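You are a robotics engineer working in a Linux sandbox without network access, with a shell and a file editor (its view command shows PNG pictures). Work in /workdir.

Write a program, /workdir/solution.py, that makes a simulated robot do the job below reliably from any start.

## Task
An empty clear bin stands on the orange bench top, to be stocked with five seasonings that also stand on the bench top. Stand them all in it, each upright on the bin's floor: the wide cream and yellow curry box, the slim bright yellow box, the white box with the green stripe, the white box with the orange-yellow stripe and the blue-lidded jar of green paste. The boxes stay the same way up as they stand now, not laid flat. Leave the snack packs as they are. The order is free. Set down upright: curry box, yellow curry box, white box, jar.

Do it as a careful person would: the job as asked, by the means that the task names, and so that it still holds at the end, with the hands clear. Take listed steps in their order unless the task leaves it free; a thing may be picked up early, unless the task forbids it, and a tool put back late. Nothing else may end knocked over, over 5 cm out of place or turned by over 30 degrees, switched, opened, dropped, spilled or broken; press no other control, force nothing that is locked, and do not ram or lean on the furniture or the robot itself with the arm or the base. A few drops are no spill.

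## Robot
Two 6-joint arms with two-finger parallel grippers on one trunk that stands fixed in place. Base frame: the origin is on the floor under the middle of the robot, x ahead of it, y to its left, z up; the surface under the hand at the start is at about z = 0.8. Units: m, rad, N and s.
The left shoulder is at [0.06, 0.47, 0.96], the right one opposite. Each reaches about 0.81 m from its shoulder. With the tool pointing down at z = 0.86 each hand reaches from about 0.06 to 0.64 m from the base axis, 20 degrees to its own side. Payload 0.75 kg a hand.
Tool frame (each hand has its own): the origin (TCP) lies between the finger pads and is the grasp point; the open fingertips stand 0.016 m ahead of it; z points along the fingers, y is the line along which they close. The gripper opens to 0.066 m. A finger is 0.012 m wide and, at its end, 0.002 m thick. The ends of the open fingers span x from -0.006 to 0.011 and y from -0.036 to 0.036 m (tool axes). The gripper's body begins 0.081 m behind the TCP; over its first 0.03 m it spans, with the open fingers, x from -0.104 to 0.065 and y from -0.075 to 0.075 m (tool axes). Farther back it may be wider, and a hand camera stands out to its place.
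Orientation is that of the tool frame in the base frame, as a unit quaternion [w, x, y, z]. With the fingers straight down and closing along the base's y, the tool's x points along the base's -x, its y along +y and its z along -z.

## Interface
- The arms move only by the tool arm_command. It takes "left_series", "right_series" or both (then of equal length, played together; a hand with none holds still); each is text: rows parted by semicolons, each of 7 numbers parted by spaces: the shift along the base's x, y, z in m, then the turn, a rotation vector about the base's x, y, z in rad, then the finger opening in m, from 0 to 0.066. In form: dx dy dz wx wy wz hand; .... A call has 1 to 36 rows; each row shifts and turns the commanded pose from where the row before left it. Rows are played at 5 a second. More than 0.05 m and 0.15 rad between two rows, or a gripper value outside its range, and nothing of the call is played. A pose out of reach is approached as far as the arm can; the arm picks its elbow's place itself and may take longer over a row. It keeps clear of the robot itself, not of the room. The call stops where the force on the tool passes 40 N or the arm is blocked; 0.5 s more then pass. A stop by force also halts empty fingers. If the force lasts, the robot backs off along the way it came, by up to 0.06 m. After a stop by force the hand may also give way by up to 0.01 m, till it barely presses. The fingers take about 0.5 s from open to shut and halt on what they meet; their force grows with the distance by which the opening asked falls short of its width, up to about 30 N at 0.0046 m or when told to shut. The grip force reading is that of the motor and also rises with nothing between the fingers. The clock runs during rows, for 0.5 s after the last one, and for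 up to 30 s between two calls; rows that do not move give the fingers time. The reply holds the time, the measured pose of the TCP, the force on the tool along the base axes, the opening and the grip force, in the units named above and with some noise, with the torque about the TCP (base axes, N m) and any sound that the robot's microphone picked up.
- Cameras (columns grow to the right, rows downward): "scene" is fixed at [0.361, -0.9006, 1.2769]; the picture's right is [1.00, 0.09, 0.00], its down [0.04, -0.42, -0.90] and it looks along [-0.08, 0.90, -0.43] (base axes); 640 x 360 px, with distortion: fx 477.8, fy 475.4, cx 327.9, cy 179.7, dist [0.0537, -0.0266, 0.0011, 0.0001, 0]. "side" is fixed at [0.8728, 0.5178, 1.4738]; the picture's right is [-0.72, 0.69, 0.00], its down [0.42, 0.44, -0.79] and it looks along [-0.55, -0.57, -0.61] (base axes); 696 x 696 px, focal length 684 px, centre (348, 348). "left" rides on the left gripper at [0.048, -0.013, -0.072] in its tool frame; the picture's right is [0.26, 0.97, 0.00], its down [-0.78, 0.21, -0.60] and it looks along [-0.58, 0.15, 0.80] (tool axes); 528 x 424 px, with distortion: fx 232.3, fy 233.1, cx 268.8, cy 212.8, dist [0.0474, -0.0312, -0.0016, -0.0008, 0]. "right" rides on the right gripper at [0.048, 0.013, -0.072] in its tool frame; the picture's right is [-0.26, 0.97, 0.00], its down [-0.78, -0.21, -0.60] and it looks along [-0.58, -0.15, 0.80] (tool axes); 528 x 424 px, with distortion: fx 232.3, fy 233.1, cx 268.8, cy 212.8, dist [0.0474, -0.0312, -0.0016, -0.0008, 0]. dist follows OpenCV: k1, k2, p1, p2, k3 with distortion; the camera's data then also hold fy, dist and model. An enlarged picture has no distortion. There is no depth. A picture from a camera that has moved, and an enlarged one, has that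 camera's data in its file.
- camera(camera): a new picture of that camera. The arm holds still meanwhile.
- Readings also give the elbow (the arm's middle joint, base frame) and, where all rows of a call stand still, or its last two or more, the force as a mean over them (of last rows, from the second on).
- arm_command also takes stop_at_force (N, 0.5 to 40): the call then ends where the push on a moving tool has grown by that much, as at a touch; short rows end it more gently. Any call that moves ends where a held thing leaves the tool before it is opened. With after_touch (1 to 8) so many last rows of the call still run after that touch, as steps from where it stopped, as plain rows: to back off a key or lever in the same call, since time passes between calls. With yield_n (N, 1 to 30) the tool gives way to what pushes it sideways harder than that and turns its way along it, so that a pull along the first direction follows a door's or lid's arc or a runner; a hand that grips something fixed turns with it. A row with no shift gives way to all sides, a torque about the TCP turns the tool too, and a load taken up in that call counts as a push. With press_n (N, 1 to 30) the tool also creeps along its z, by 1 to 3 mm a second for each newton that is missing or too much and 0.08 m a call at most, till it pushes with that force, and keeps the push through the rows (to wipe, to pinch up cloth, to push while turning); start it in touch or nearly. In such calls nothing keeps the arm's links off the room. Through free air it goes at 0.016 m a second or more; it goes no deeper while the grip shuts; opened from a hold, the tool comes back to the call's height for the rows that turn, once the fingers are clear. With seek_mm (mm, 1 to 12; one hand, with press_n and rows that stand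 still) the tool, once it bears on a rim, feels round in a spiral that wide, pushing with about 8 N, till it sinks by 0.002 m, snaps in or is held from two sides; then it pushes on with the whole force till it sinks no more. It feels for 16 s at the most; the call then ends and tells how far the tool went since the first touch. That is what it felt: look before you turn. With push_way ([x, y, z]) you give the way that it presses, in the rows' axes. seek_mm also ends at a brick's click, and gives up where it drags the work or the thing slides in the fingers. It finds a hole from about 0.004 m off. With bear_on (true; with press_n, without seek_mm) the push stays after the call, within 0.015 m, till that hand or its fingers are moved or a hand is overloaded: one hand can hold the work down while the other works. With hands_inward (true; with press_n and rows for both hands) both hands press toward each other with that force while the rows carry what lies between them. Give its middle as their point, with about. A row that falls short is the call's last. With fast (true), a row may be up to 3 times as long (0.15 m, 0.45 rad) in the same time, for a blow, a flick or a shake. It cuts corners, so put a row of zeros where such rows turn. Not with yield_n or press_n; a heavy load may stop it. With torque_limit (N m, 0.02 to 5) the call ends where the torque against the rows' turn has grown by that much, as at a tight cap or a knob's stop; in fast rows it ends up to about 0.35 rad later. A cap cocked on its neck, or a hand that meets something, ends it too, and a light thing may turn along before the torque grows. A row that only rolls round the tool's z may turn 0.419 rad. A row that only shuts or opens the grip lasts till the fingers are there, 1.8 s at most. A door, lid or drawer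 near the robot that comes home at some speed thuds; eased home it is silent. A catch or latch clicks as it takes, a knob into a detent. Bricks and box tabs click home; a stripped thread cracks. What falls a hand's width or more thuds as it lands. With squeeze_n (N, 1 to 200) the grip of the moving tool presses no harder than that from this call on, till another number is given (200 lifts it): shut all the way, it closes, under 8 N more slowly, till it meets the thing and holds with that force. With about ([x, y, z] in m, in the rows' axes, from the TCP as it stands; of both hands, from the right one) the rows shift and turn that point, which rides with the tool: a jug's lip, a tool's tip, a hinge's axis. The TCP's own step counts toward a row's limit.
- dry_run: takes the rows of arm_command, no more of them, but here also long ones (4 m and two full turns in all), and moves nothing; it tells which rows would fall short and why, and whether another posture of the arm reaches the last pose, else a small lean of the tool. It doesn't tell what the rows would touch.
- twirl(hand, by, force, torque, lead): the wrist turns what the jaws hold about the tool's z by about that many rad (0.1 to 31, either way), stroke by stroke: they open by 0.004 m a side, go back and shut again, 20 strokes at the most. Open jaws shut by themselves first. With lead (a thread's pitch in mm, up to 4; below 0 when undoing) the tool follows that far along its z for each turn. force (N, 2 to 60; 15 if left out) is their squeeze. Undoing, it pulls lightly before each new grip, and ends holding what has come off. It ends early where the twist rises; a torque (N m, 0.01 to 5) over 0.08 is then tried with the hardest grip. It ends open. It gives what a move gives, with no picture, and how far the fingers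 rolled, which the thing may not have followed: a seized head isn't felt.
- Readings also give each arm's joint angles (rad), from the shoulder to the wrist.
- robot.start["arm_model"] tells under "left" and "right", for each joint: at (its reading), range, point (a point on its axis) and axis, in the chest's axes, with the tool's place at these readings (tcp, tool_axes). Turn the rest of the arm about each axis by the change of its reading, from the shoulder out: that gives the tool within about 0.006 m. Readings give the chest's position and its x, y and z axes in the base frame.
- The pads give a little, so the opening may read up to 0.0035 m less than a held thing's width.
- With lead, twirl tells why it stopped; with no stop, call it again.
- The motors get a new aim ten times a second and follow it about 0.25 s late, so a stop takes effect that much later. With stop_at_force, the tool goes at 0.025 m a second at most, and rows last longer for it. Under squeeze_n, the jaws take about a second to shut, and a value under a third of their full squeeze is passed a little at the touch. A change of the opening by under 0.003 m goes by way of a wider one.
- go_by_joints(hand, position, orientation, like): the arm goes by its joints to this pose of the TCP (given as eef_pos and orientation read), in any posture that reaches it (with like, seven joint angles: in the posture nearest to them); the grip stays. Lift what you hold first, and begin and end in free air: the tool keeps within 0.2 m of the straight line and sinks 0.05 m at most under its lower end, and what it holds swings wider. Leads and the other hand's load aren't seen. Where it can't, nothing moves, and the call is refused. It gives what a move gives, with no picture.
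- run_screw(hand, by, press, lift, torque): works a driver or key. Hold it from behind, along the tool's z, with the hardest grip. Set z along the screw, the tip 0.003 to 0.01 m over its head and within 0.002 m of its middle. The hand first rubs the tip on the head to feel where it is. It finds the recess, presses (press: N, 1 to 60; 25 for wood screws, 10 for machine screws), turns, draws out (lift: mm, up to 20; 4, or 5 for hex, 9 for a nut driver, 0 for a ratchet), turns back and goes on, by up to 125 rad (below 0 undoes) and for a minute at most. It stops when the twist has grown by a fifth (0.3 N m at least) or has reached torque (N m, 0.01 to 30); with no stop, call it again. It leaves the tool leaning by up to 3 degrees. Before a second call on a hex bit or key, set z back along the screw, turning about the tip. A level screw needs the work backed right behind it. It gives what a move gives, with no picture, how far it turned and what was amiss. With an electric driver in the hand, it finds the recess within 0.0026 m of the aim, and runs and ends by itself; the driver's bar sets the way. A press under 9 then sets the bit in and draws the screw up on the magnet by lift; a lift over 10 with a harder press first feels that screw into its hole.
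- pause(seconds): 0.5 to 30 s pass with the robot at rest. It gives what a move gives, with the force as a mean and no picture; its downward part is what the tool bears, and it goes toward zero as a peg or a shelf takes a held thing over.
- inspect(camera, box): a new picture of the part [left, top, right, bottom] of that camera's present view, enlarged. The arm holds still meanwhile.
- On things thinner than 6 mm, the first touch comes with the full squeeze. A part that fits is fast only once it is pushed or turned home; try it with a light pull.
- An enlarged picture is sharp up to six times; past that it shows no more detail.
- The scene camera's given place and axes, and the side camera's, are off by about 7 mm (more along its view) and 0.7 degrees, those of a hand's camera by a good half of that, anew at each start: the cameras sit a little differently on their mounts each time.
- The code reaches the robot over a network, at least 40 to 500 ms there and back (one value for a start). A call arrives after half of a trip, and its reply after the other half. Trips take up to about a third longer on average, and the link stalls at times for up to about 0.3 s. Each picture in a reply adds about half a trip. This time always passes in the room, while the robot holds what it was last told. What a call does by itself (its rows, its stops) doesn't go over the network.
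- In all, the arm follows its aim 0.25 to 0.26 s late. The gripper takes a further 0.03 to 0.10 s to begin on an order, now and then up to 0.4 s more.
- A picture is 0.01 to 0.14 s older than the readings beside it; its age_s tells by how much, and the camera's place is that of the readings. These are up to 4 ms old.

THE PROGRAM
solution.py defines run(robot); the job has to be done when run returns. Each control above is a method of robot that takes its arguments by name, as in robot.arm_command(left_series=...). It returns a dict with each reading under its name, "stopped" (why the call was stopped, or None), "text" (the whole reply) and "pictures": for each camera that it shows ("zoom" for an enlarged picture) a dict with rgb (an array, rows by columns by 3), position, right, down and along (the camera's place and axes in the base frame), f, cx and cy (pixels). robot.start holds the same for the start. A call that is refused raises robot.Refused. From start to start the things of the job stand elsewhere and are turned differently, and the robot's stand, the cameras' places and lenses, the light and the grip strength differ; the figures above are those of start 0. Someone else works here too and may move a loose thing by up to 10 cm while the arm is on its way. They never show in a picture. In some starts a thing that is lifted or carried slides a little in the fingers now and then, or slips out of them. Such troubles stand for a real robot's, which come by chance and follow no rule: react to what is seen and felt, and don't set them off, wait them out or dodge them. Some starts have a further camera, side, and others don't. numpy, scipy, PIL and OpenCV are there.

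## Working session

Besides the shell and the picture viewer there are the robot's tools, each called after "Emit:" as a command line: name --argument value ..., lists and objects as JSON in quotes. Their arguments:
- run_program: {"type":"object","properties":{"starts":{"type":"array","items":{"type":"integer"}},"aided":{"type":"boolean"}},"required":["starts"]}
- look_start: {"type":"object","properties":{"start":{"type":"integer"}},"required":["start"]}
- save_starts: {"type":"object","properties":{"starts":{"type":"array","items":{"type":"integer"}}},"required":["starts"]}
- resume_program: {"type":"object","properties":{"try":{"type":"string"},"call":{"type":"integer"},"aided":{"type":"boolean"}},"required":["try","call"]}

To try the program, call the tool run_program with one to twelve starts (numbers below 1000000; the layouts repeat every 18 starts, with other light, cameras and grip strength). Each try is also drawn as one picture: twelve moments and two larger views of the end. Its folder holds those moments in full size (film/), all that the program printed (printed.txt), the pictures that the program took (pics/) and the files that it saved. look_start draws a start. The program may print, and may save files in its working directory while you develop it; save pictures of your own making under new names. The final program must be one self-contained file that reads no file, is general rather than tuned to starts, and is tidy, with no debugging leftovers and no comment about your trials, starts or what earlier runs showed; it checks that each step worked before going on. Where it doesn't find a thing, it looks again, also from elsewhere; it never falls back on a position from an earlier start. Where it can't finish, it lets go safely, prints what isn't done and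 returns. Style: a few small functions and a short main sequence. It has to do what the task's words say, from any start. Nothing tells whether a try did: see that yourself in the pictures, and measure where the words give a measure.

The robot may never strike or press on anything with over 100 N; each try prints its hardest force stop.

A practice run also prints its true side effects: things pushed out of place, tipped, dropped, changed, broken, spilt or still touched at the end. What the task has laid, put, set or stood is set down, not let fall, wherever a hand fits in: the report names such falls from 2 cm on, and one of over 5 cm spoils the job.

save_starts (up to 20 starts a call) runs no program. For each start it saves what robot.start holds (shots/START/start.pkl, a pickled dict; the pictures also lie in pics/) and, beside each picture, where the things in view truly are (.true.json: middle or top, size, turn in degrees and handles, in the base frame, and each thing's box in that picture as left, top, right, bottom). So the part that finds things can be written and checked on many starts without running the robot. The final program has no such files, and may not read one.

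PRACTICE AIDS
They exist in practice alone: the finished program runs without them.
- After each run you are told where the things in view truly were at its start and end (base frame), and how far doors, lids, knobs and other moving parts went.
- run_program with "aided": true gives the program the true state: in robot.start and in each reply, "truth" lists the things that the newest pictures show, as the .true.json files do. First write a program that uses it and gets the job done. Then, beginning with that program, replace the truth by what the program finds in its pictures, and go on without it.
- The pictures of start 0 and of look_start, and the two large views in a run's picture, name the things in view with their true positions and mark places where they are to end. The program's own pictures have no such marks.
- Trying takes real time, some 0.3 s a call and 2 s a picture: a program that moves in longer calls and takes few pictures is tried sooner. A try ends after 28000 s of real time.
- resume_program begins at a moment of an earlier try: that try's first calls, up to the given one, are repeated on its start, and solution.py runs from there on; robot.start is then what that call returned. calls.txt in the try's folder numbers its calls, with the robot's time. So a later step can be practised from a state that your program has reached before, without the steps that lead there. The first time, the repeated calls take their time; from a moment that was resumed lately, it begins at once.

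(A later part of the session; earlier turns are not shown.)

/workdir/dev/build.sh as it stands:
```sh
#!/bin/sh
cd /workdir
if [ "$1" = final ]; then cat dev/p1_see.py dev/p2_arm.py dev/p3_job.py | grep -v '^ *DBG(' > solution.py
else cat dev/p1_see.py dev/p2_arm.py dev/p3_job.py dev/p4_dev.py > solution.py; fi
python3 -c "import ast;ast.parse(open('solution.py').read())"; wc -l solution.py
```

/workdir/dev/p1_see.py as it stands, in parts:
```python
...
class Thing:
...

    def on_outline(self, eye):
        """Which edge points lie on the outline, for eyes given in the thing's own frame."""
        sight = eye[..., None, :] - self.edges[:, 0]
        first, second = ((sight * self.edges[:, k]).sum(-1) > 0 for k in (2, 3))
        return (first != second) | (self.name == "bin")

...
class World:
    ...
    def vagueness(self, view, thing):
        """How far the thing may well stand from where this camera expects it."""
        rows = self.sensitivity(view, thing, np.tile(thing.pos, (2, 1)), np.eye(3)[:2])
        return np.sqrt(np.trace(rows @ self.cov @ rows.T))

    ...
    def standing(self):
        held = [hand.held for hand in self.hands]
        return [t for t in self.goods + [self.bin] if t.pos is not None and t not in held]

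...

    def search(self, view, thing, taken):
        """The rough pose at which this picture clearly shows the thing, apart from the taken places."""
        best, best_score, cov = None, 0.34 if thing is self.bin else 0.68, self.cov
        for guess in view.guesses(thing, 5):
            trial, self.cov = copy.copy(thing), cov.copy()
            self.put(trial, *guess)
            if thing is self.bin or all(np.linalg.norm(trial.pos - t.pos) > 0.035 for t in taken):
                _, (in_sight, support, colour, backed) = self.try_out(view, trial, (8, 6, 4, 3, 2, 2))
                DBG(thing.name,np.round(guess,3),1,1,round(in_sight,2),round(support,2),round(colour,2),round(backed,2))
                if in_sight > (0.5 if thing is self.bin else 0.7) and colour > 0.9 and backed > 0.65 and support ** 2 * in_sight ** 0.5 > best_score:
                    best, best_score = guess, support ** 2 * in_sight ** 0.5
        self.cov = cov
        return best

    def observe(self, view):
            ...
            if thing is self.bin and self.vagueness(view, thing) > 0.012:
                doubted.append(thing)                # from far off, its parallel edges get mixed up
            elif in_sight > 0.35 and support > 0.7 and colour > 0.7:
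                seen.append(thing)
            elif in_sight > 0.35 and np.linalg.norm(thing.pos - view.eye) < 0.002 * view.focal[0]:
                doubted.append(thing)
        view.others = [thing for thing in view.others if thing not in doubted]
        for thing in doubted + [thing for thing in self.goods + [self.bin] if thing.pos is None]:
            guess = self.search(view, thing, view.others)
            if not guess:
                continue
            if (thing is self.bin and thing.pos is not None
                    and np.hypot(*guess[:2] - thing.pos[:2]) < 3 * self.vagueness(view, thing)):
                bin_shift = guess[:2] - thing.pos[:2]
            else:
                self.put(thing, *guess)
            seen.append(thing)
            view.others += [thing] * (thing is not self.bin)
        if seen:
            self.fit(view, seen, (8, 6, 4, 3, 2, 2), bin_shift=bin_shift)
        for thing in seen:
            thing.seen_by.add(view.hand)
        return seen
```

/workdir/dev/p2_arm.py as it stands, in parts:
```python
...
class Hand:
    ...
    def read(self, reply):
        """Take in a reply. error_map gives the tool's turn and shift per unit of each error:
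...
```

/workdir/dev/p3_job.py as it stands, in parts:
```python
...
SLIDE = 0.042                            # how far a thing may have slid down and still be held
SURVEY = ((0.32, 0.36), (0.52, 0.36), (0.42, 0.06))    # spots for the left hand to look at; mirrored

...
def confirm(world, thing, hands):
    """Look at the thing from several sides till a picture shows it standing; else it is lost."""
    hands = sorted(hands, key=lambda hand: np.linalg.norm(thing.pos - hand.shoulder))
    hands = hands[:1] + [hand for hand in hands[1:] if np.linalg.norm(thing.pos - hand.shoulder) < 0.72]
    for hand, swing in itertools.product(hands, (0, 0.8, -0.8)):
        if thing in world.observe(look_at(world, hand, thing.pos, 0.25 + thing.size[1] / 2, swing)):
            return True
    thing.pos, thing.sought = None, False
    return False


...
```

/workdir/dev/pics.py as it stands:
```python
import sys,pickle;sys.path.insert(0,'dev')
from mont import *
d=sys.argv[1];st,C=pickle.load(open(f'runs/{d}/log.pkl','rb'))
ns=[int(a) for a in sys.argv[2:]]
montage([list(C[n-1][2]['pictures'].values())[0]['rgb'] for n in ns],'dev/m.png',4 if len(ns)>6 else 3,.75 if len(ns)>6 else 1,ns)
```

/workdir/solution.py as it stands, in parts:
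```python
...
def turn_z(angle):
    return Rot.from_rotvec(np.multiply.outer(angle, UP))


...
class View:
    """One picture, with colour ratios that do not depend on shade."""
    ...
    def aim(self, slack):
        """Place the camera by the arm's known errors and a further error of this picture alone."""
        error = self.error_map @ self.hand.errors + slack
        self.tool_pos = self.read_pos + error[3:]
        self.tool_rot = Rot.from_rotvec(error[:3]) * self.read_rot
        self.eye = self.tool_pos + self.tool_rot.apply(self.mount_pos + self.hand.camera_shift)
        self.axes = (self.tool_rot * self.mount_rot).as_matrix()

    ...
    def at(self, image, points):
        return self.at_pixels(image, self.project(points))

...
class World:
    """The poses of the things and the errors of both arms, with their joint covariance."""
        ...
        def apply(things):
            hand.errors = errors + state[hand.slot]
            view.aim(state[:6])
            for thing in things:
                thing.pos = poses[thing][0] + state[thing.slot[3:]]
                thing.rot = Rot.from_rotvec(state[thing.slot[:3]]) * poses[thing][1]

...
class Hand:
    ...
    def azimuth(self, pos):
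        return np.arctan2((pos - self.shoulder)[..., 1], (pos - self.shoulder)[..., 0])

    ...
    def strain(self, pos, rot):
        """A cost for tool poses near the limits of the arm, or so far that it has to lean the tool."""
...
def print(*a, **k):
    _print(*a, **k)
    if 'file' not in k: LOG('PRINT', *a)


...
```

View /workdir/dev/m.png

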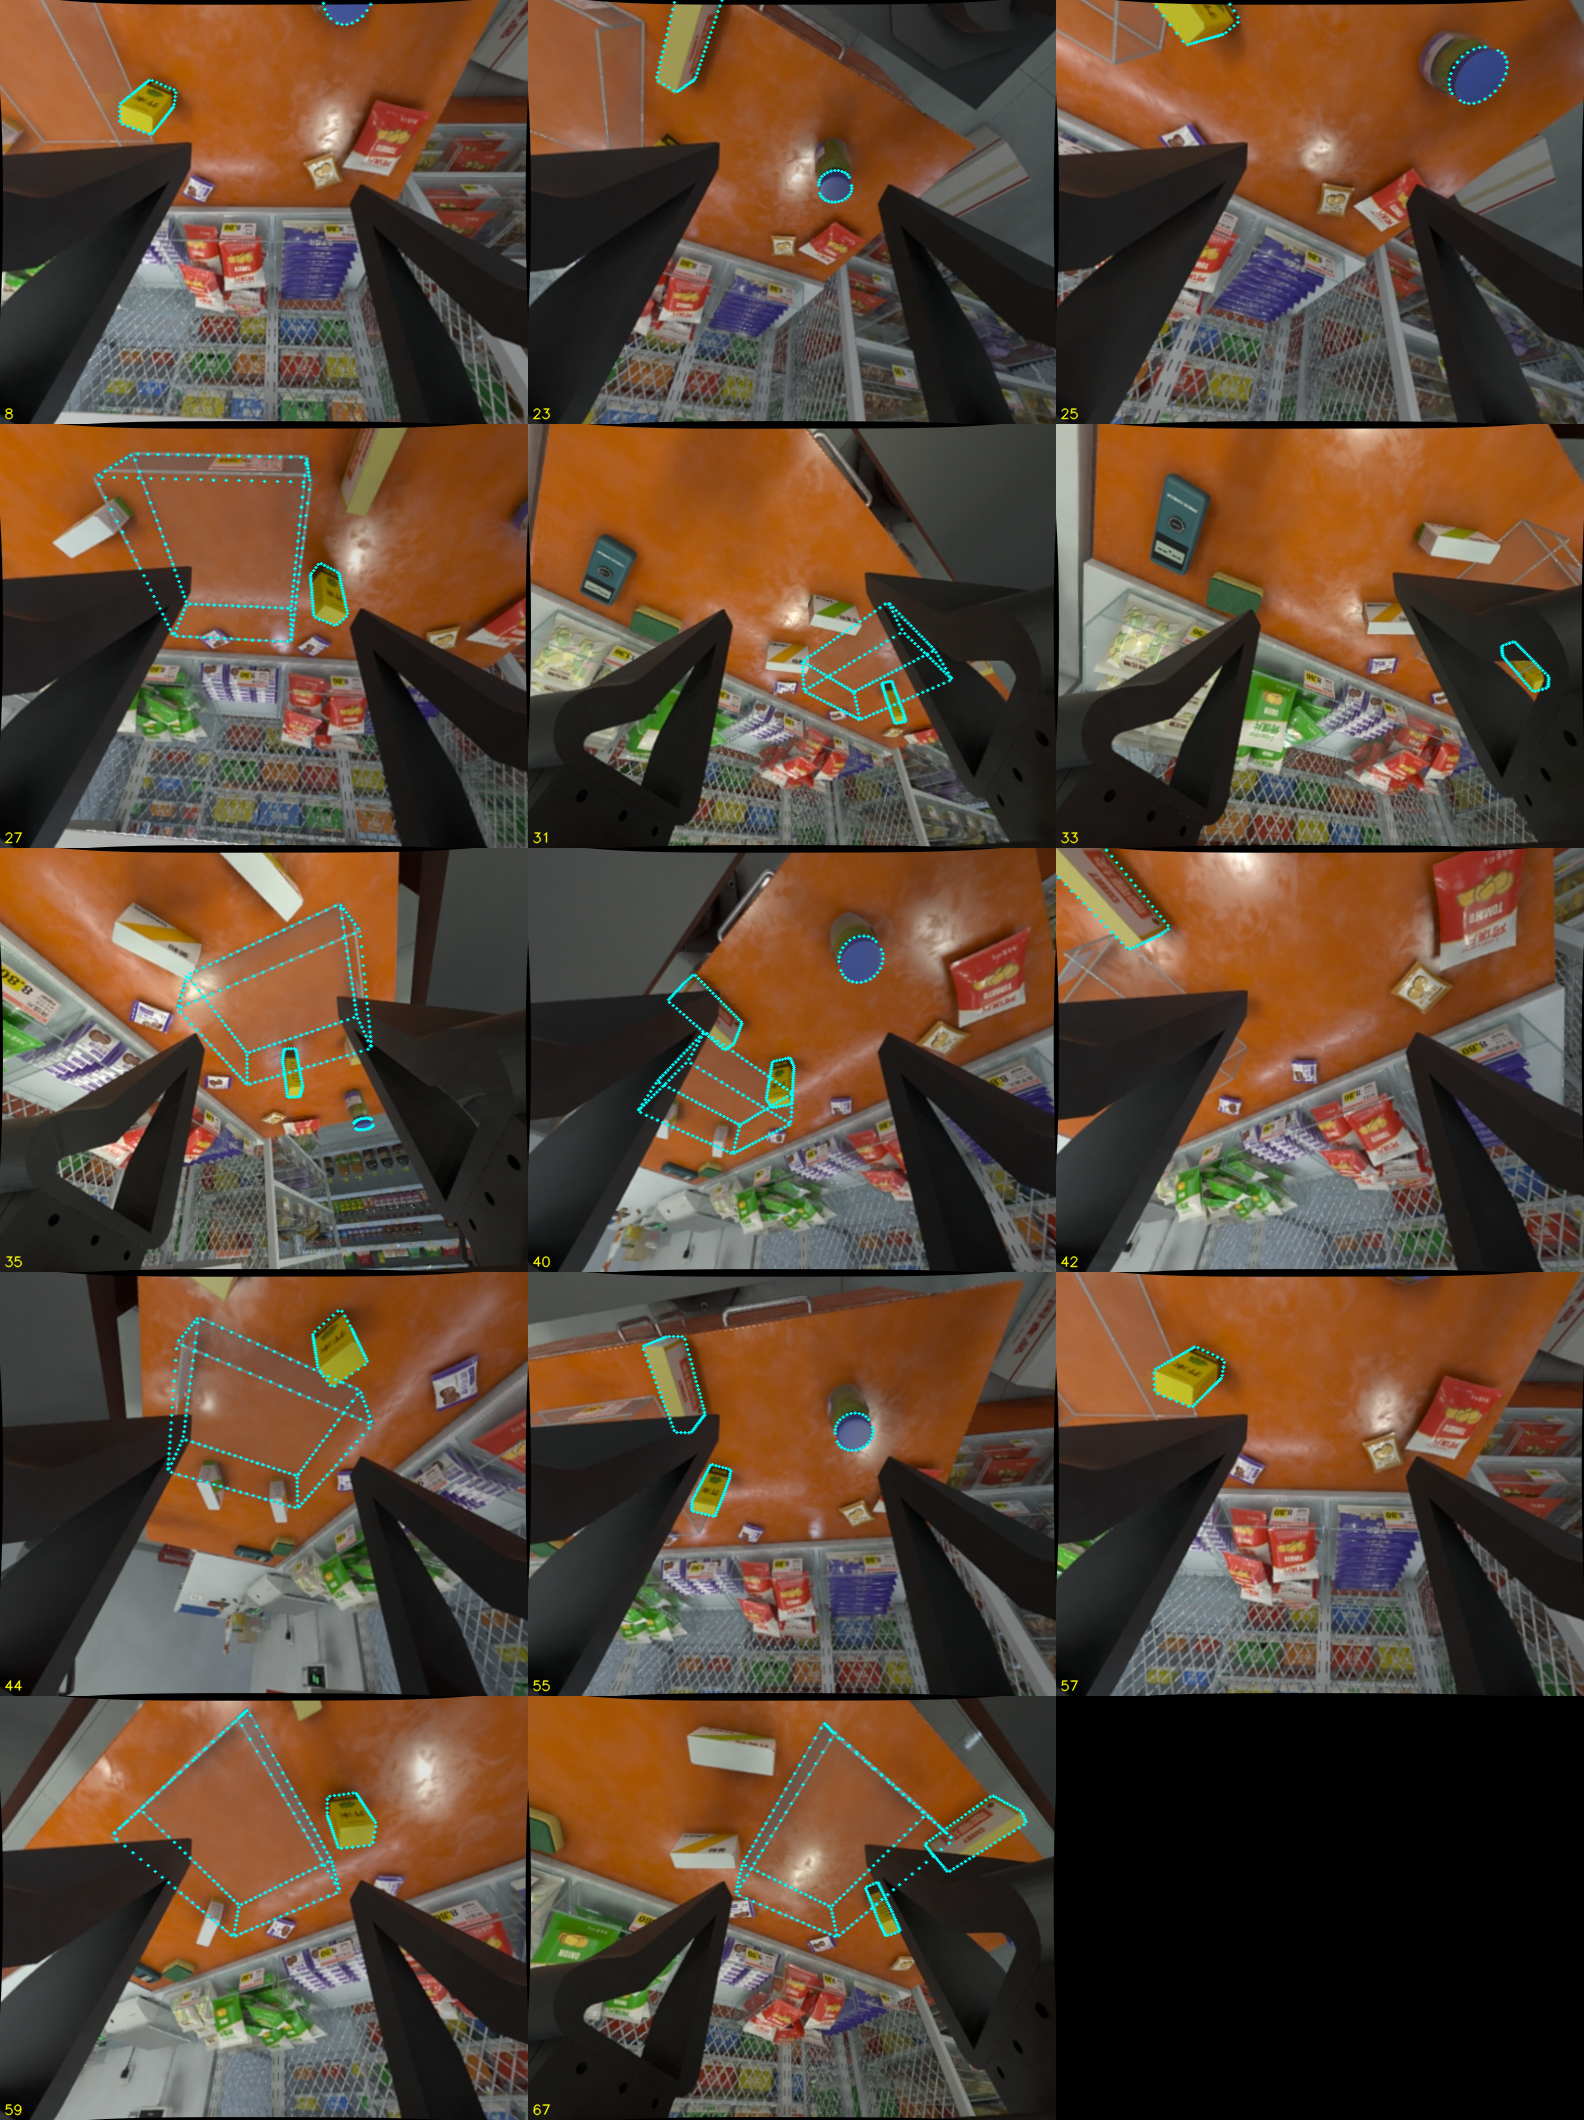

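```bash
cd /workdir; cat > dev/cover.py <<'E'
import sys;sys.path[:0]=['/workdir','/workdir/dev']
import pickle,types,itertools,numpy as np,cv2
import solution as S
st,C=pickle.load(open('runs/011_start32/log.pkl','rb'))
W=S.World(types.SimpleNamespace(start=st));V={}
for h in W.hands:
    v=S.View(h,st['pictures'][h.name]);v.clear=np.float32(cv2.erode(np.uint8(np.max([S.View(h,c[2]['pictures'][h.name]).clear for c in C[:70] if c[0]=='camera' and h.name in c[2]['pictures']],0)>.9),np.ones((5,5))));v.clear[:6]=v.clear[:,:6]=v.clear[:,-6:]=0;V[h]=v
xs,ys=np.arange(.24,.71,.04),np.arange(.6,-.61,-.04)
G=np.stack(np.meshgrid(xs,ys,[.8],indexing='ij'),-1)[:,:,0]
def pose(hand,target,distance,swing):
    leans = np.arange(0.1, 0.9, 0.05)
    rots = S.turn_z(hand.azimuth(target) + swing) * S.Rot.from_euler("y", (np.pi - leans)[:, None])
    spots = target - rots.apply([0.03 - 0.25 * distance, 0, distance])
    c=hand.strain(spots, rots);best = int((c + 0.2 * leans).argmin());return spots[best],rots[best],c[best]
def cover(hand,x,y,d,swing):
    v=V[hand];v.read_pos,v.read_rot,c=pose(hand,np.array([x,y*hand.side,.8]),d,swing);v.aim(np.zeros(6));t=W.goods[0];out=[]
    for yaw in np.arange(4)*np.pi/4:
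        P=G.reshape(-1,1,3)+S.turn_z(yaw).apply(t.edges[t.on_rim,0]);out.append(v.at(v.clear,P).mean(1)>.9)
    return np.array(out)&(np.linalg.norm(G.reshape(-1,3)-v.eye,axis=1)<.55),c,v.read_pos
def show(views):
    R=[cover(*v) for v in views];n=np.sum([r[0] for r in R],0).min(0).reshape(G.shape[:2])
    for x,row in zip(xs[::-1],n[::-1]): print('%.2f'%x,''.join(str(min(k,9)) if k else '.' for k in row))
    print('strain',np.round([r[1] for r in R if r[1]>.3],1),'tcp min x',min(r[2][0] for r in R).round(2),'min z',min(r[2][2] for r in R).round(2))
if __name__=='__main__':
  for A,B in eval(sys.argv[1]):
    print(A,B);show([(h,x,y,.4,0) for h in W.hands for x,y in A]);show([(h,x,y,.36,s) for s in(.6,-.6,0) for h in W.hands for x,y in B])
E
python3 dev/cover.py "[(S.SURVEY,S.SURVEY),(((.32,.38),(.52,.36),(.45,.1),(.28,.12)),((.27,.44),(.52,.44),(.55,.12),(.4,.26),(.4,0),(.26,.14)))]"
```

```text
Traceback (most recent call last):
  File "/workdir/dev/cover.py", line 7, in <module>
    v=S.View(h,st['pictures'][h.name]);v.clear=np.float32(cv2.erode(np.uint8(np.max([S.View(h,c[2]['pictures'][h.name]).clear for c in C[:70] if c[0]=='camera' and h.name in c[2]['pictures']],0)>.9),np.ones((5,5))));v.clear[:6]=v.clear[:,:6]=v.clear[:,-6:]=0;V[h]=v
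  File "/workdir/solution.py", line 1017, in new
    if after: after(r, *a, **k)
              ~~~~~^^^^^^^^^^^^
  File "/workdir/solution.py", line 1024, in _view
    v.n = len(SPY[0].calls); v.truth = dict(TRUTH); v.pic = pic
              ^^^^^^^^^^^^
AttributeError: 'NoneType' object has no attribute 'calls'
```

```bash
cd /workdir; sed -i 's/^W=S.World/S.SPY[0]=types.SimpleNamespace(calls=[]);W=S.World/' dev/cover.py; python3 dev/cover.py "[(S.SURVEY,S.SURVEY),(((.32,.38),(.52,.36),(.45,.1),(.28,.12)),((.27,.44),(.52,.44),(.55,.12),(.4,.26),(.4,0),(.26,.14)))]"
```

```text
((0.32, 0.36), (0.52, 0.36), (0.42, 0.06)) ((0.32, 0.36), (0.52, 0.36), (0.42, 0.06))
0.68 ...............................
0.64 ....1111...............1111....
0.60 ...111111..............1111....
0.56 1.111112111111...1..11122111111
0.52 1111111211111112111111222111111
0.48 1111111222222122212222221111111
0.44 1111111122222112212222211111111
0.40 1.111111..11111211111..11111.11
0.36 11111111...111121111...11111111
0.32 11111111.....12211....111111111
0.28 111111111....122211.11111111111
0.24 111111111111.111111111111111111
strain [] tcp min x 0.13 min z 1.15
0.68 11.2223221112....11111222221111
0.64 1122333231222.....2122222221211
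0.60 12233333233221121.2233233332111
0.56 2243333433332345522333343333332
0.52 2233455643234656553322355432222
0.48 2223556763344555554434576544322
0.44 2244557655545555544444567644334
0.40 2233444543344555554543454443232
0.36 2234433433556445445544443343322
0.32 2223333332231233221332333333222
0.28 1122333321..2312221..1333332212
0.24 1111123221122322222211233311111
strain [] tcp min x 0.23 min z 1.13
((0.32, 0.38), (0.52, 0.36), (0.45, 0.1), (0.28, 0.12)) ((0.27, 0.44), (0.52, 0.44), (0.55, 0.12), (0.4, 0.26), (0.4, 0), (0.26, 0.14))
0.68 ...............................
0.64 ....1111...............1111....
0.60 ...111121..1..........12111....
0.56 1.111222111111...11111122211111
0.52 1111122211111111111111222211111
0.48 1111112332222111112223332111111
0.44 111111223323311.112223322211111
0.40 ..111222112222111222211222111.1
0.36 1111111211122221222211121111111
0.32 1111111111111334331111111111111
0.28 11111111.1121222221222111111111
0.24 11111111112212..121221111111111
strain [] tcp min x 0.13 min z 1.15
0.68 .22324222333343134333313243122.
0.64 1223342345534433344444333433211
0.60 2334443357554433344646534434322
0.56 2334456466897778777977655744422
0.52 2443566668889988999888866554442
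0.48 1444677777979999999788877664431
0.44 1246677677889999999987778766432
0.40 3445557778879999999779877655544
0.36 3555555699887999998779856555543
0.32 3554554578766999996678754555543
0.28 3444554245555689764555424554453
0.24 2334443124554454444554223444322
strain [] tcp min x 0.12 min z 1.12
```

```bash
cd /workdir; python3 dev/cover.py "[(A,A) for A in [((.32,.38),(.53,.36),(.48,.1),(.3,.14)),((.32,.38),(.53,.36),(.5,.1),(.32,.17))]]"
```

```text
((0.32, 0.38), (0.53, 0.36), (0.48, 0.1), (0.3, 0.14)) ((0.32, 0.38), (0.53, 0.36), (0.48, 0.1), (0.3, 0.14))
0.68 ...............................
0.64 ...111111..............1111....
0.60 ...11222111111....11.112221....
0.56 111112221111111.111111122211111
0.52 1111122221111111111112222211111
0.48 111111332222211.112222333111111
0.44 111112222333311.113323222221111
0.40 ..11122211122211122211122211..1
0.36 1111112211111332331111122111111
0.32 1111111211111222221111121111111
0.28 11111111.112121..21222111111111
0.24 11111111112211...11221111111111
strain [] tcp min x 0.13 min z 1.15
0.68 11.2223232112.....1.11332221111
0.64 1122334332333231223322333422211
0.60 1123334344554334224444434332111
0.56 1233334445543344433445444333231
0.52 2224468655445434434545567742322
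0.48 2224578887677664566775887753222
0.44 2344577665588678568664667754433
0.40 2334445546777667667665556643323
0.36 2344444556565566657655554444332
0.32 1234444444435444555344444444322
0.28 1122344333444544555344334442211
0.24 .111244322445444545442234421111
strain [] tcp min x 0.21 min z 1.13
((0.32, 0.38), (0.53, 0.36), (0.5, 0.1), (0.32, 0.17)) ((0.32, 0.38), (0.53, 0.36), (0.5, 0.1), (0.32, 0.17))
0.68 ...............................
0.64 ...111121..1..........12111....
0.60 ...11222111111...1111112221....
0.56 1111122211111112111111122211111
0.52 1111112221111111111112222211111
0.48 111112222232211.112222232211111
0.44 1111222223333111113333222222111
0.40 ..11222211112222122211122221..1
0.36 1111122211111232221111122211111
0.32 111111121111111.111111121111111
0.28 11111111111211...11222211111111
0.24 1111111111221.....1221111111111
strain [] tcp min x 0.13 min z 1.15
0.68 11.22243321121...11.11333221111
0.64 1122334343334334233322433432211
0.60 1123334455544344334444544332111
0.56 1233334545533334433355455333231
0.52 2224478746565444335656577752322
0.48 2224777796777654467765787773222
0.44 2344577775688755567764677754433
0.40 2334555566767556467666565563323
0.36 2345544465566434346655655455332
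0.32 1234444544434423255344454444322
0.28 1122444333444525355344334443211
0.24 .111244322443234233442234431111
strain [] tcp min x 0.23 min z 1.13
```

```bash
cd /workdir; python3 - <<'E'
s=open('dev/p3_job.py').read()
s=s.replace('SURVEY = ((0.32, 0.36), (0.52, 0.36), (0.42, 0.06))    # spots for the left hand to look at; mirrored','SURVEY = ((0.32, 0.38), (0.53, 0.36), (0.48, 0.1), (0.3, 0.14))    # to look at; y to the hand\'s side')
s=s.replace('''    thing.pos, thing.sought = None, False
''','''    thing.lose()
''')
open('dev/p3_job.py','w').write(s)
s=open('dev/p1_see.py').read()
s=s.replace('''    def on_outline(self, eye):''','''    def lose(self):
        self.pos, self.sought = None, False

    def on_outline(self, eye):''')
s=s.replace('''        for thing in seen:
            thing.seen_by.add(view.hand)
        return seen
''','''        for thing in seen:
            thing.seen_by.add(view.hand)
        for pair in itertools.combinations(self.goods, 2):
            if set(pair) <= set(self.standing()) and np.linalg.norm(pair[0].pos - pair[1].pos) < 0.025:
                min(pair, key=self.stocked).lose()   # one thing was taken for two
        return [thing for thing in seen if thing.pos is not None]
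''')
s=s.replace('''        best, best_score, cov = None, 0.34 if thing is self.bin else 0.68, self.cov
''','''        best, best_score, cov = None, 0.34 if thing is self.bin else 0.68, self.cov
        taken = [(other.pos, 0.03 + self.vagueness(view, other)) for other in view.others]
''')
s=s.replace('''all(np.linalg.norm(trial.pos - t.pos) > 0.035 for t in taken)''','''all(np.linalg.norm(trial.pos - pos) > room for pos, room in taken)''')
s=s.replace('def search(self, view, thing, taken):','def search(self, view, thing):').replace('self.search(view, thing, view.others)','self.search(view, thing)')
open('dev/p1_see.py','w').write(s)
E
dev/build.sh; grep -v 'in hand\|move res\|  #' runs/010_start14/log.txt | cut -c1-130 | sed -n 1,22p;  python3 dev/replay.py 011_start32 | head -12
```

```text
1060 solution.py
shift [ 0.1 -5.5 -4.4]
see #6 l: cu(13,-8,0,2) ja(3,2,0)
see #8 l: ja(2,-2,0) sl(9,-5,0,1)
see #10 l: sl(5,2,0,1) fi(5,3,0,0) bi(1,3,0,1)
shift [ 4.5  0.5 -3.2]
see #15 r: 
see #17 r: se(-9,5,0,1)
see #19 r: cu(1,1,0,0) fi(2,3,0,0) se(2,3,0,1) sl(1,1,0,0) bi(-2,1,0,0)
plan cu l l0 d36 b20 t0 c0.20 @400,38 h360|fi r l0 d36 b0 t0 c1.89 @413,-45 h90|se r l20 d28 b20 t0 c1.67 @501,-45 h360|sl l l40 d
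== take 
see #26 l: cu(2,0,0,1) sl(2,0,0,0)
see #29 l: 
PRINT Step given up: the curry box is not where it was
== confirm cu
see #37 l: cu(1,-1,0,0) fi(1,-1,0,0) sl(3,-2,0,0) bi(-1,-1,0,1)
== confirm se
see #41 r: fi(2,0,0,0) se(2,0,0,0) bi(-1,0,0,0)
== confirm ja
see #44 l: ja(3,1,0)
plan cu l l20 d28 b20 t0 c1.23 @489,49 h360|fi r l0 d36 b0 t0 c1.84 @376,-10 h360|se r l20 d20 b20 t0 c0.94 @501,-34 h360|sl l l30
== take 
see #50 l: cu(0,-1,0,1) bi(0,-1,0,0)
6 l ja(6,7,0)
8 l ja(-9,14,0) sl(-3,9,0,1)
10 l sl(7,6,0,1) fi(9,8,0,1) bi(5,6,0,2)
15 r 
17 r se(-10,4,0,1)
19 r fi(1,3,0,0) se(1,4,0,0) sl(2,2,0,-1) bi(-1,2,0,0)
23 l ja(1,3,0) cu(-1,0,0,1)
25 l sl(3,-1,0,-1) ja(1,2,0)
27 l se(1,0,1,1) sl(4,0,0,-1) bi(1,0,-1,0)
31 r fi(3,1,0,-1) se(2,1,1,0) sl(4,1,0,0) bi(2,1,-1,0)
33 r fi(3,1,0,-1) se(2,1,1,0) sl(4,1,0,0)
35 r fi(3,1,0,0) se(2,2,1,0) sl(4,2,0,0) ja(2,3,0) bi(2,2,-1,0)
```

```bash
cd /workdir; python3 dev/replay.py 010_start14 26 29 50 | grep -i 'cu' | cut -c1-150;  python3 dev/pics.py 010_start14 26 29 50
```

```text
  ev cu[1.   0.98 1.   0.95] fi[0. 0. 0. 0.] se[0. 0. 0. 0.] sl[1.   1.   0.89 0.98] ja[0.07 0.25 0.   1.  ] bi[0.28 0.86 1.   1.  ]
    curry box track left 1 1.0 0.98 1.0 4.5
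26 l cu(2,0,0,1) sl(2,0,0,0)
  ev cu[0.98 0.7  1.   0.95] fi[0. 0. 0. 0.] se[0. 0. 0. 0.] sl[1.   1.   0.61 0.77] ja[0. 0. 0. 1.] bi[0.18 0.94 1.   1.  ]
    curry box track left 1 0.95 0.69 1.0 2.5
    curry box [0.285 0.195 3.011] 1 1 0.95 0.69 1.0 0.95
    curry box [0.26  0.195 3.011] 1 1 0.93 0.49 0.78 0.61
    curry box [0.315 0.19  3.011] 1 1 0.73 0.5 0.72 0.7
  ev cu[0.91 0.75 1.   0.94] fi[0.21 0.   0.   0.  ] se[0.  0.  0.  0.1] sl[0.95 1.   0.52 0.81] ja[0.21 0.75 1.   1.  ] bi[0.39 0.75 1.   1.  ]
    curry box track left 1 0.91 0.75 1.0 3.9
50 l cu(0,-1,0,1) bi(0,-1,0,0)
```

View /workdir/dev/m.png

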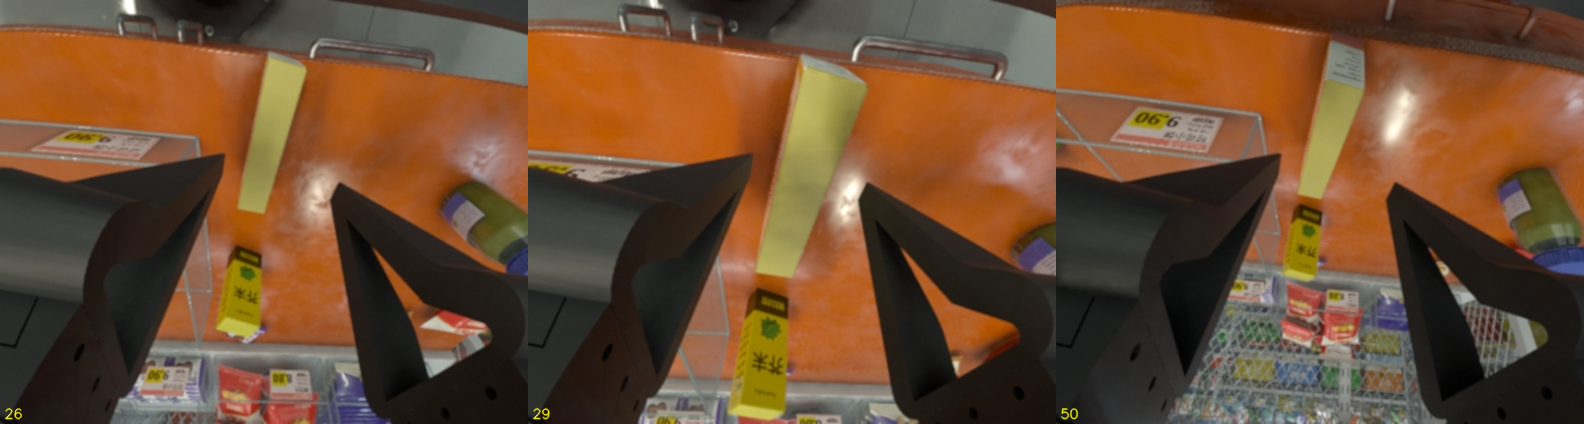

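```bash
cd /workdir; cat dev/stats.py; cat dev/stats2.py
```

```text
"""Replays runs and collects, per picture and known thing, the evidence and the error against the truth."""
import sys,pickle;sys.path.insert(0,'/workdir/dev')
from replay import *
from multiprocessing import Pool
def errv(t):
    cs=[S.TRUTH[n] for n in S.NM[t.name] if n in S.TRUTH]
    if not cs: return None
    mid=t.pos+t.rot.apply([0,0,t.size[2]/2]);c=min(cs,key=lambda c:np.linalg.norm(mid-c['centre']))
    return np.r_[(mid-c['centre'])*1e3,0 if t.name=='jar' else (np.degrees(t.yaw)-c['yaw']+90)%180-90,c.get('tilt',0)]
def one(d):
    rows=[];ev={}
    def pre(W,v):
        ev.clear()
        def dbg(*a):
            if isinstance(a[1],str): ev[a[0]]=a[4:8]
        S.DBG=dbg
    def hook(W,v,seen):
        for t in W.standing():
            rows.append(dict(d=d,n=v.n,cam=v.hand.name,name=t.name,seen=t in seen,ev=ev.get(t.name),err=errv(t),inbin=t is not W.bin and W.depth_in_bin(t.pos)>0,dist=np.linalg.norm(t.pos-v.eye),off=np.linalg.norm(t.pos[:2]-v.tool_pos[:2])))
    try: replay(d,hook,330,pre)
    except Exception as e: import traceback;print(d,traceback.format_exc()[-300:])
    return rows
if __name__=='__main__':
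    with Pool(2) as P: R=sum(P.map(one,sys.argv[2:],1),[])
    pickle.dump(R,open(sys.argv[1],'wb'))
import sys,pickle,numpy as np,collections
for f in sys.argv[1:]:
    R=pickle.load(open(f,'rb'));print(f)
    for nm in('curry','first','secon','slim','jar','bin'):
        for inb in(False,True):
            A=[r for r in R if r['name'].startswith(nm) and r['inbin']==inb and r['cam']!='scene' and r['seen'] and r['err'] is not None and r['n']>22]
            if not A: continue
            B={(r['d'],r['n']):r['err'] for r in R if r['name']=='bin' and r['err'] is not None}
            E=np.array([r['err'][:4]-np.r_[B.get((r['d'],r['n']),np.zeros(5))[:2]*(nm!='bin'),0,0] for r in A])
            print(' %-5s in%d seen %4d  xy-bin p50 %.1f p90 %.1f max %.1f | yaw p50 %.1f p90 %.1f max %.0f | sight p10 %.2f support p10 %.2f p50 %.2f'%(nm,inb,len(A),*np.percentile(np.hypot(E[:,0],E[:,1]),[50,90,100]),*np.percentile(abs(E[:,3]),[50,90,100]),np.percentile([r['ev'][0] for r in A if r['ev']],10),*np.percentile([r['ev'][1] for r in A if r['ev']],[10,50])))
```

```bash
cd /workdir; time python3 dev/stats.py /tmp/s1.pkl $(cd runs; ls -d 010_* 011_*); python3 dev/stats2.py /tmp/s1.pkl; cat > /tmp/q3.py <<'E'
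import pickle,numpy as np,sys
R=pickle.load(open(sys.argv[1],'rb'))
# close, central views of the thing: those on which a step depends
A=[r for r in R if r['ev'] and r['name']!='bin' and r['off']<.13 and r['dist']<.3 and r['ev'][0]>.35 and r['n']>22]
for nm in('curry','first','secon','slim','jar'):
    B=[r for r in A if r['name'].startswith(nm)];E=np.array([r['ev'][:3] for r in B])
    print(nm,len(B),'support pct',np.percentile(E[:,1],[1,3,10,25]).round(2),'colour',np.percentile(E[:,2],[1,3,10,25]).round(2))
for r in A:
    if r['ev'][1]<.76 or r['ev'][2]<.76: print(r['d'],r['n'],r['name'][:2],r['seen'],np.round(r['ev'],2),r['err'].round().astype(int),int(r['inbin']),'dist%.2f off%.2f'%(r['dist'],r['off']))
E
python3 /tmp/q3.py /tmp/s1.pkl
```

```text
/tmp/s1.pkl
 curry in0 seen   65  xy-bin p50 2.0 p90 4.1 max 7.2 | yaw p50 0.6 p90 1.0 max 1 | sight p10 0.73 support p10 0.79 p50 0.99
 curry in1 seen  257  xy-bin p50 1.1 p90 2.1 max 21.2 | yaw p50 0.4 p90 0.9 max 1 | sight p10 0.66 support p10 0.85 p50 0.98
 first in0 seen   80  xy-bin p50 2.1 p90 3.4 max 6.0 | yaw p50 0.3 p90 0.8 max 2 | sight p10 0.92 support p10 0.92 p50 1.00
 first in1 seen  207  xy-bin p50 1.1 p90 1.9 max 3.5 | yaw p50 0.5 p90 1.0 max 1 | sight p10 0.66 support p10 0.94 p50 1.00
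 secon in0 seen  133  xy-bin p50 1.8 p90 3.4 max 4.7 | yaw p50 0.3 p90 0.8 max 1 | sight p10 0.58 support p10 0.92 p50 1.00
 secon in1 seen  162  xy-bin p50 1.1 p90 2.1 max 3.9 | yaw p50 0.4 p90 0.8 max 2 | sight p10 0.74 support p10 0.96 p50 1.00
 slim  in0 seen  185  xy-bin p50 2.2 p90 3.8 max 28.4 | yaw p50 0.7 p90 2.3 max 19 | sight p10 0.60 support p10 0.95 p50 1.00
 slim  in1 seen   86  xy-bin p50 1.4 p90 2.7 max 9.9 | yaw p50 0.4 p90 0.8 max 1 | sight p10 0.72 support p10 0.92 p50 1.00
 jar   in0 seen  161  xy-bin p50 2.6 p90 4.5 max 7.8 | yaw p50 0.0 p90 0.0 max 0 | sight p10 0.54 support p10 0.90 p50 1.00
 jar   in1 seen   43  xy-bin p50 1.5 p90 2.6 max 3.8 | yaw p50 0.0 p90 0.0 max 0 | sight p10 0.43 support p10 0.95 p50 1.00
 bin   in0 seen  255  xy-bin p50 3.0 p90 5.8 max 11.6 | yaw p50 0.3 p90 0.8 max 1 | sight p10 0.38 support p10 0.73 p50 0.83
curry 107 support pct [0.69 0.72 0.81 0.9 ] colour [0.83 0.87 0.95 1.  ]
first 93 support pct [0.86 0.92 0.94 0.97] colour [0.88 0.94 1.   1.  ]
secon 77 support pct [0.89 0.91 0.95 0.97] colour [0.99 1.   1.   1.  ]
slim 70 support pct [0.93 0.95 1.   1.  ] colour [0.88 0.95 1.   1.  ]
jar 51 support pct [0.02 0.46 0.93 0.96] colour [0.   0.44 1.   1.  ]
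010_start12 175 ja False [1.  0.  0.  2.8] [-36 -74   0   0   0] 0 dist0.20 off0.03
010_start14 29 cu False [0.95 0.69 1.   2.5 ] [2 0 0 1 0] 0 dist0.19 off0.02
010_start14 50 cu True [0.91 0.75 1.   3.9 ] [ 0 -1  0  1  0] 0 dist0.27 off0.07
010_start14 73 cu False [ 0.8   0.57  0.88 57.  ] [ 0 -1  0  0  0] 1 dist0.27 off0.07
010_start22 196 ja False [1.   0.04 0.   2.7 ] [-45  86   0   0   0] 0 dist0.22 off0.02
010_start3 182 sl True [0.55 0.91 0.73 3.2 ] [11 -2  1  0  0] 1 dist0.27 off0.07
011_start31 29 cu True [0.93 0.71 0.87 5.1 ] [ 1  0 -1  0  0] 0 dist0.26 off0.03
011_start31 33 cu True [0.8  0.71 0.83 2.5 ] [1 0 0 1 0] 0 dist0.18 off0.02
real	4m29.743s
user	8m18.820s
sys	0m4.872s
```

```bash
cd /workdir; cat dev/points.py | head -20; python3 dev/points.py 010_start14:29:cu 010_start14:50:cu 010_start14:73:cu 011_start31:29:cu 011_start31:33:cu
```

```text
"""Draws the matched edge points of one thing: usage points.py RUN:call:name ..."""
import sys;sys.path.insert(0,'/workdir/dev')
from replay import *
from multiprocessing import Pool
def one(a):
    d,n,nm=a.split(':');n=int(n);out=[]
    def hook(W,v,seen):
        if v.n!=n: return
        t=[t for t in W.goods+[W.bin] if t.name.startswith(nm)][0]
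        P,g,o,c,f,_=v.match_edges(t,3);U=v.project(P);C=U.mean(0);h=max(np.ptp(U,axis=0).max()/2+12,30);sc=380/(2*h)
        M=np.array([[sc,0,190-sc*C[0]],[0,sc,190-sc*C[1]]]);im=cv2.warpAffine(np.clip((v.rgb-5)*1.15,0,255).astype(np.uint8),M,(380,380),flags=cv2.INTER_CUBIC)
        for u,oo,cc in zip(U,o,c): cv2.circle(im,tuple((M@[*u,1]).round().astype(int).tolist()),2,(0,255,0) if abs(oo)<1.5 and cc>.09 else (255,0,0) if cc>.09 else (0,0,255),-1)
        out.append(im);print(a,np.round(v.evidence(t),2))
    S.DBG=lambda *a:None
    replay(d,hook,n);return out[0]
if __name__=='__main__':
    with Pool(2) as P: montage(P.map(one,sys.argv[1:],1),'/workdir/dev/m.png',4,1,[a[9:] for a in sys.argv[1:]])multiprocessing.pool.RemoteTraceback: 
"""
Traceback (most recent call last):
  File "/workdir/dev/points.py", line 15, in one
    replay(d,hook,n);return out[0]
    ~~~~~~^^^^^^^^^^
  File "/workdir/dev/replay.py", line 42, in replay
    if hook: hook(W,v,seen)
             ~~~~^^^^^^^^^^
  File "/workdir/dev/points.py", line 10, in hook
    P,g,o,c,f,_=v.match_edges(t,3);U=v.project(P);C=U.mean(0);h=max(np.ptp(U,axis=0).max()/2+12,30);sc=380/(2*h)
    ^^^^^^^^^^^
ValueError: too many values to unpack (expected 6)
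"""

The above exception was the direct cause of the following exception:

Traceback (most recent call last):
  File "/workdir/dev/points.py", line 17, in <module>
    with Pool(2) as P: montage(P.map(one,sys.argv[1:],1),'/workdir/dev/m.png',4,1,[a[9:] for a in sys.argv[1:]])
                               ~~~~~^^^^^^^^^^^^^^^^^^^^
ValueError: too many values to unpack (expected 6)
```

View /workdir/dev/m.png

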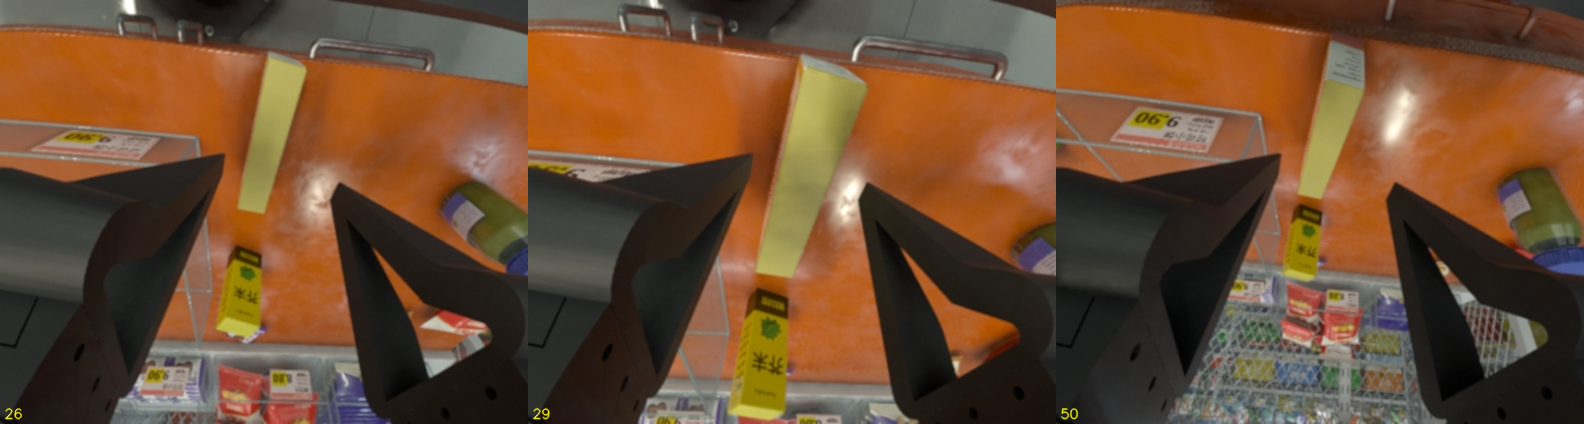

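```bash
cd /workdir; sed -i 's/P,g,o,c,f,_=v.match_edges(t,3)/P,g,o,c,*_=v.match_edges(t,3)/' dev/points.py; python3 dev/points.py 010_start14:29:cu 010_start14:50:cu 010_start14:73:cu 011_start31:29:cu 011_start31:33:cu 2>&1 | tail -6
```

```text
010_start14:50:cu [0.91 0.72 1.   0.94]
011_start31:29:cu [0.93 0.71 0.87 0.62]
011_start31:33:cu [0.8  0.71 0.83 0.75]
010_start14:29:cu [1.   0.43 1.   0.94]
010_start14:73:cu [0.84 0.76 1.   0.78]
```

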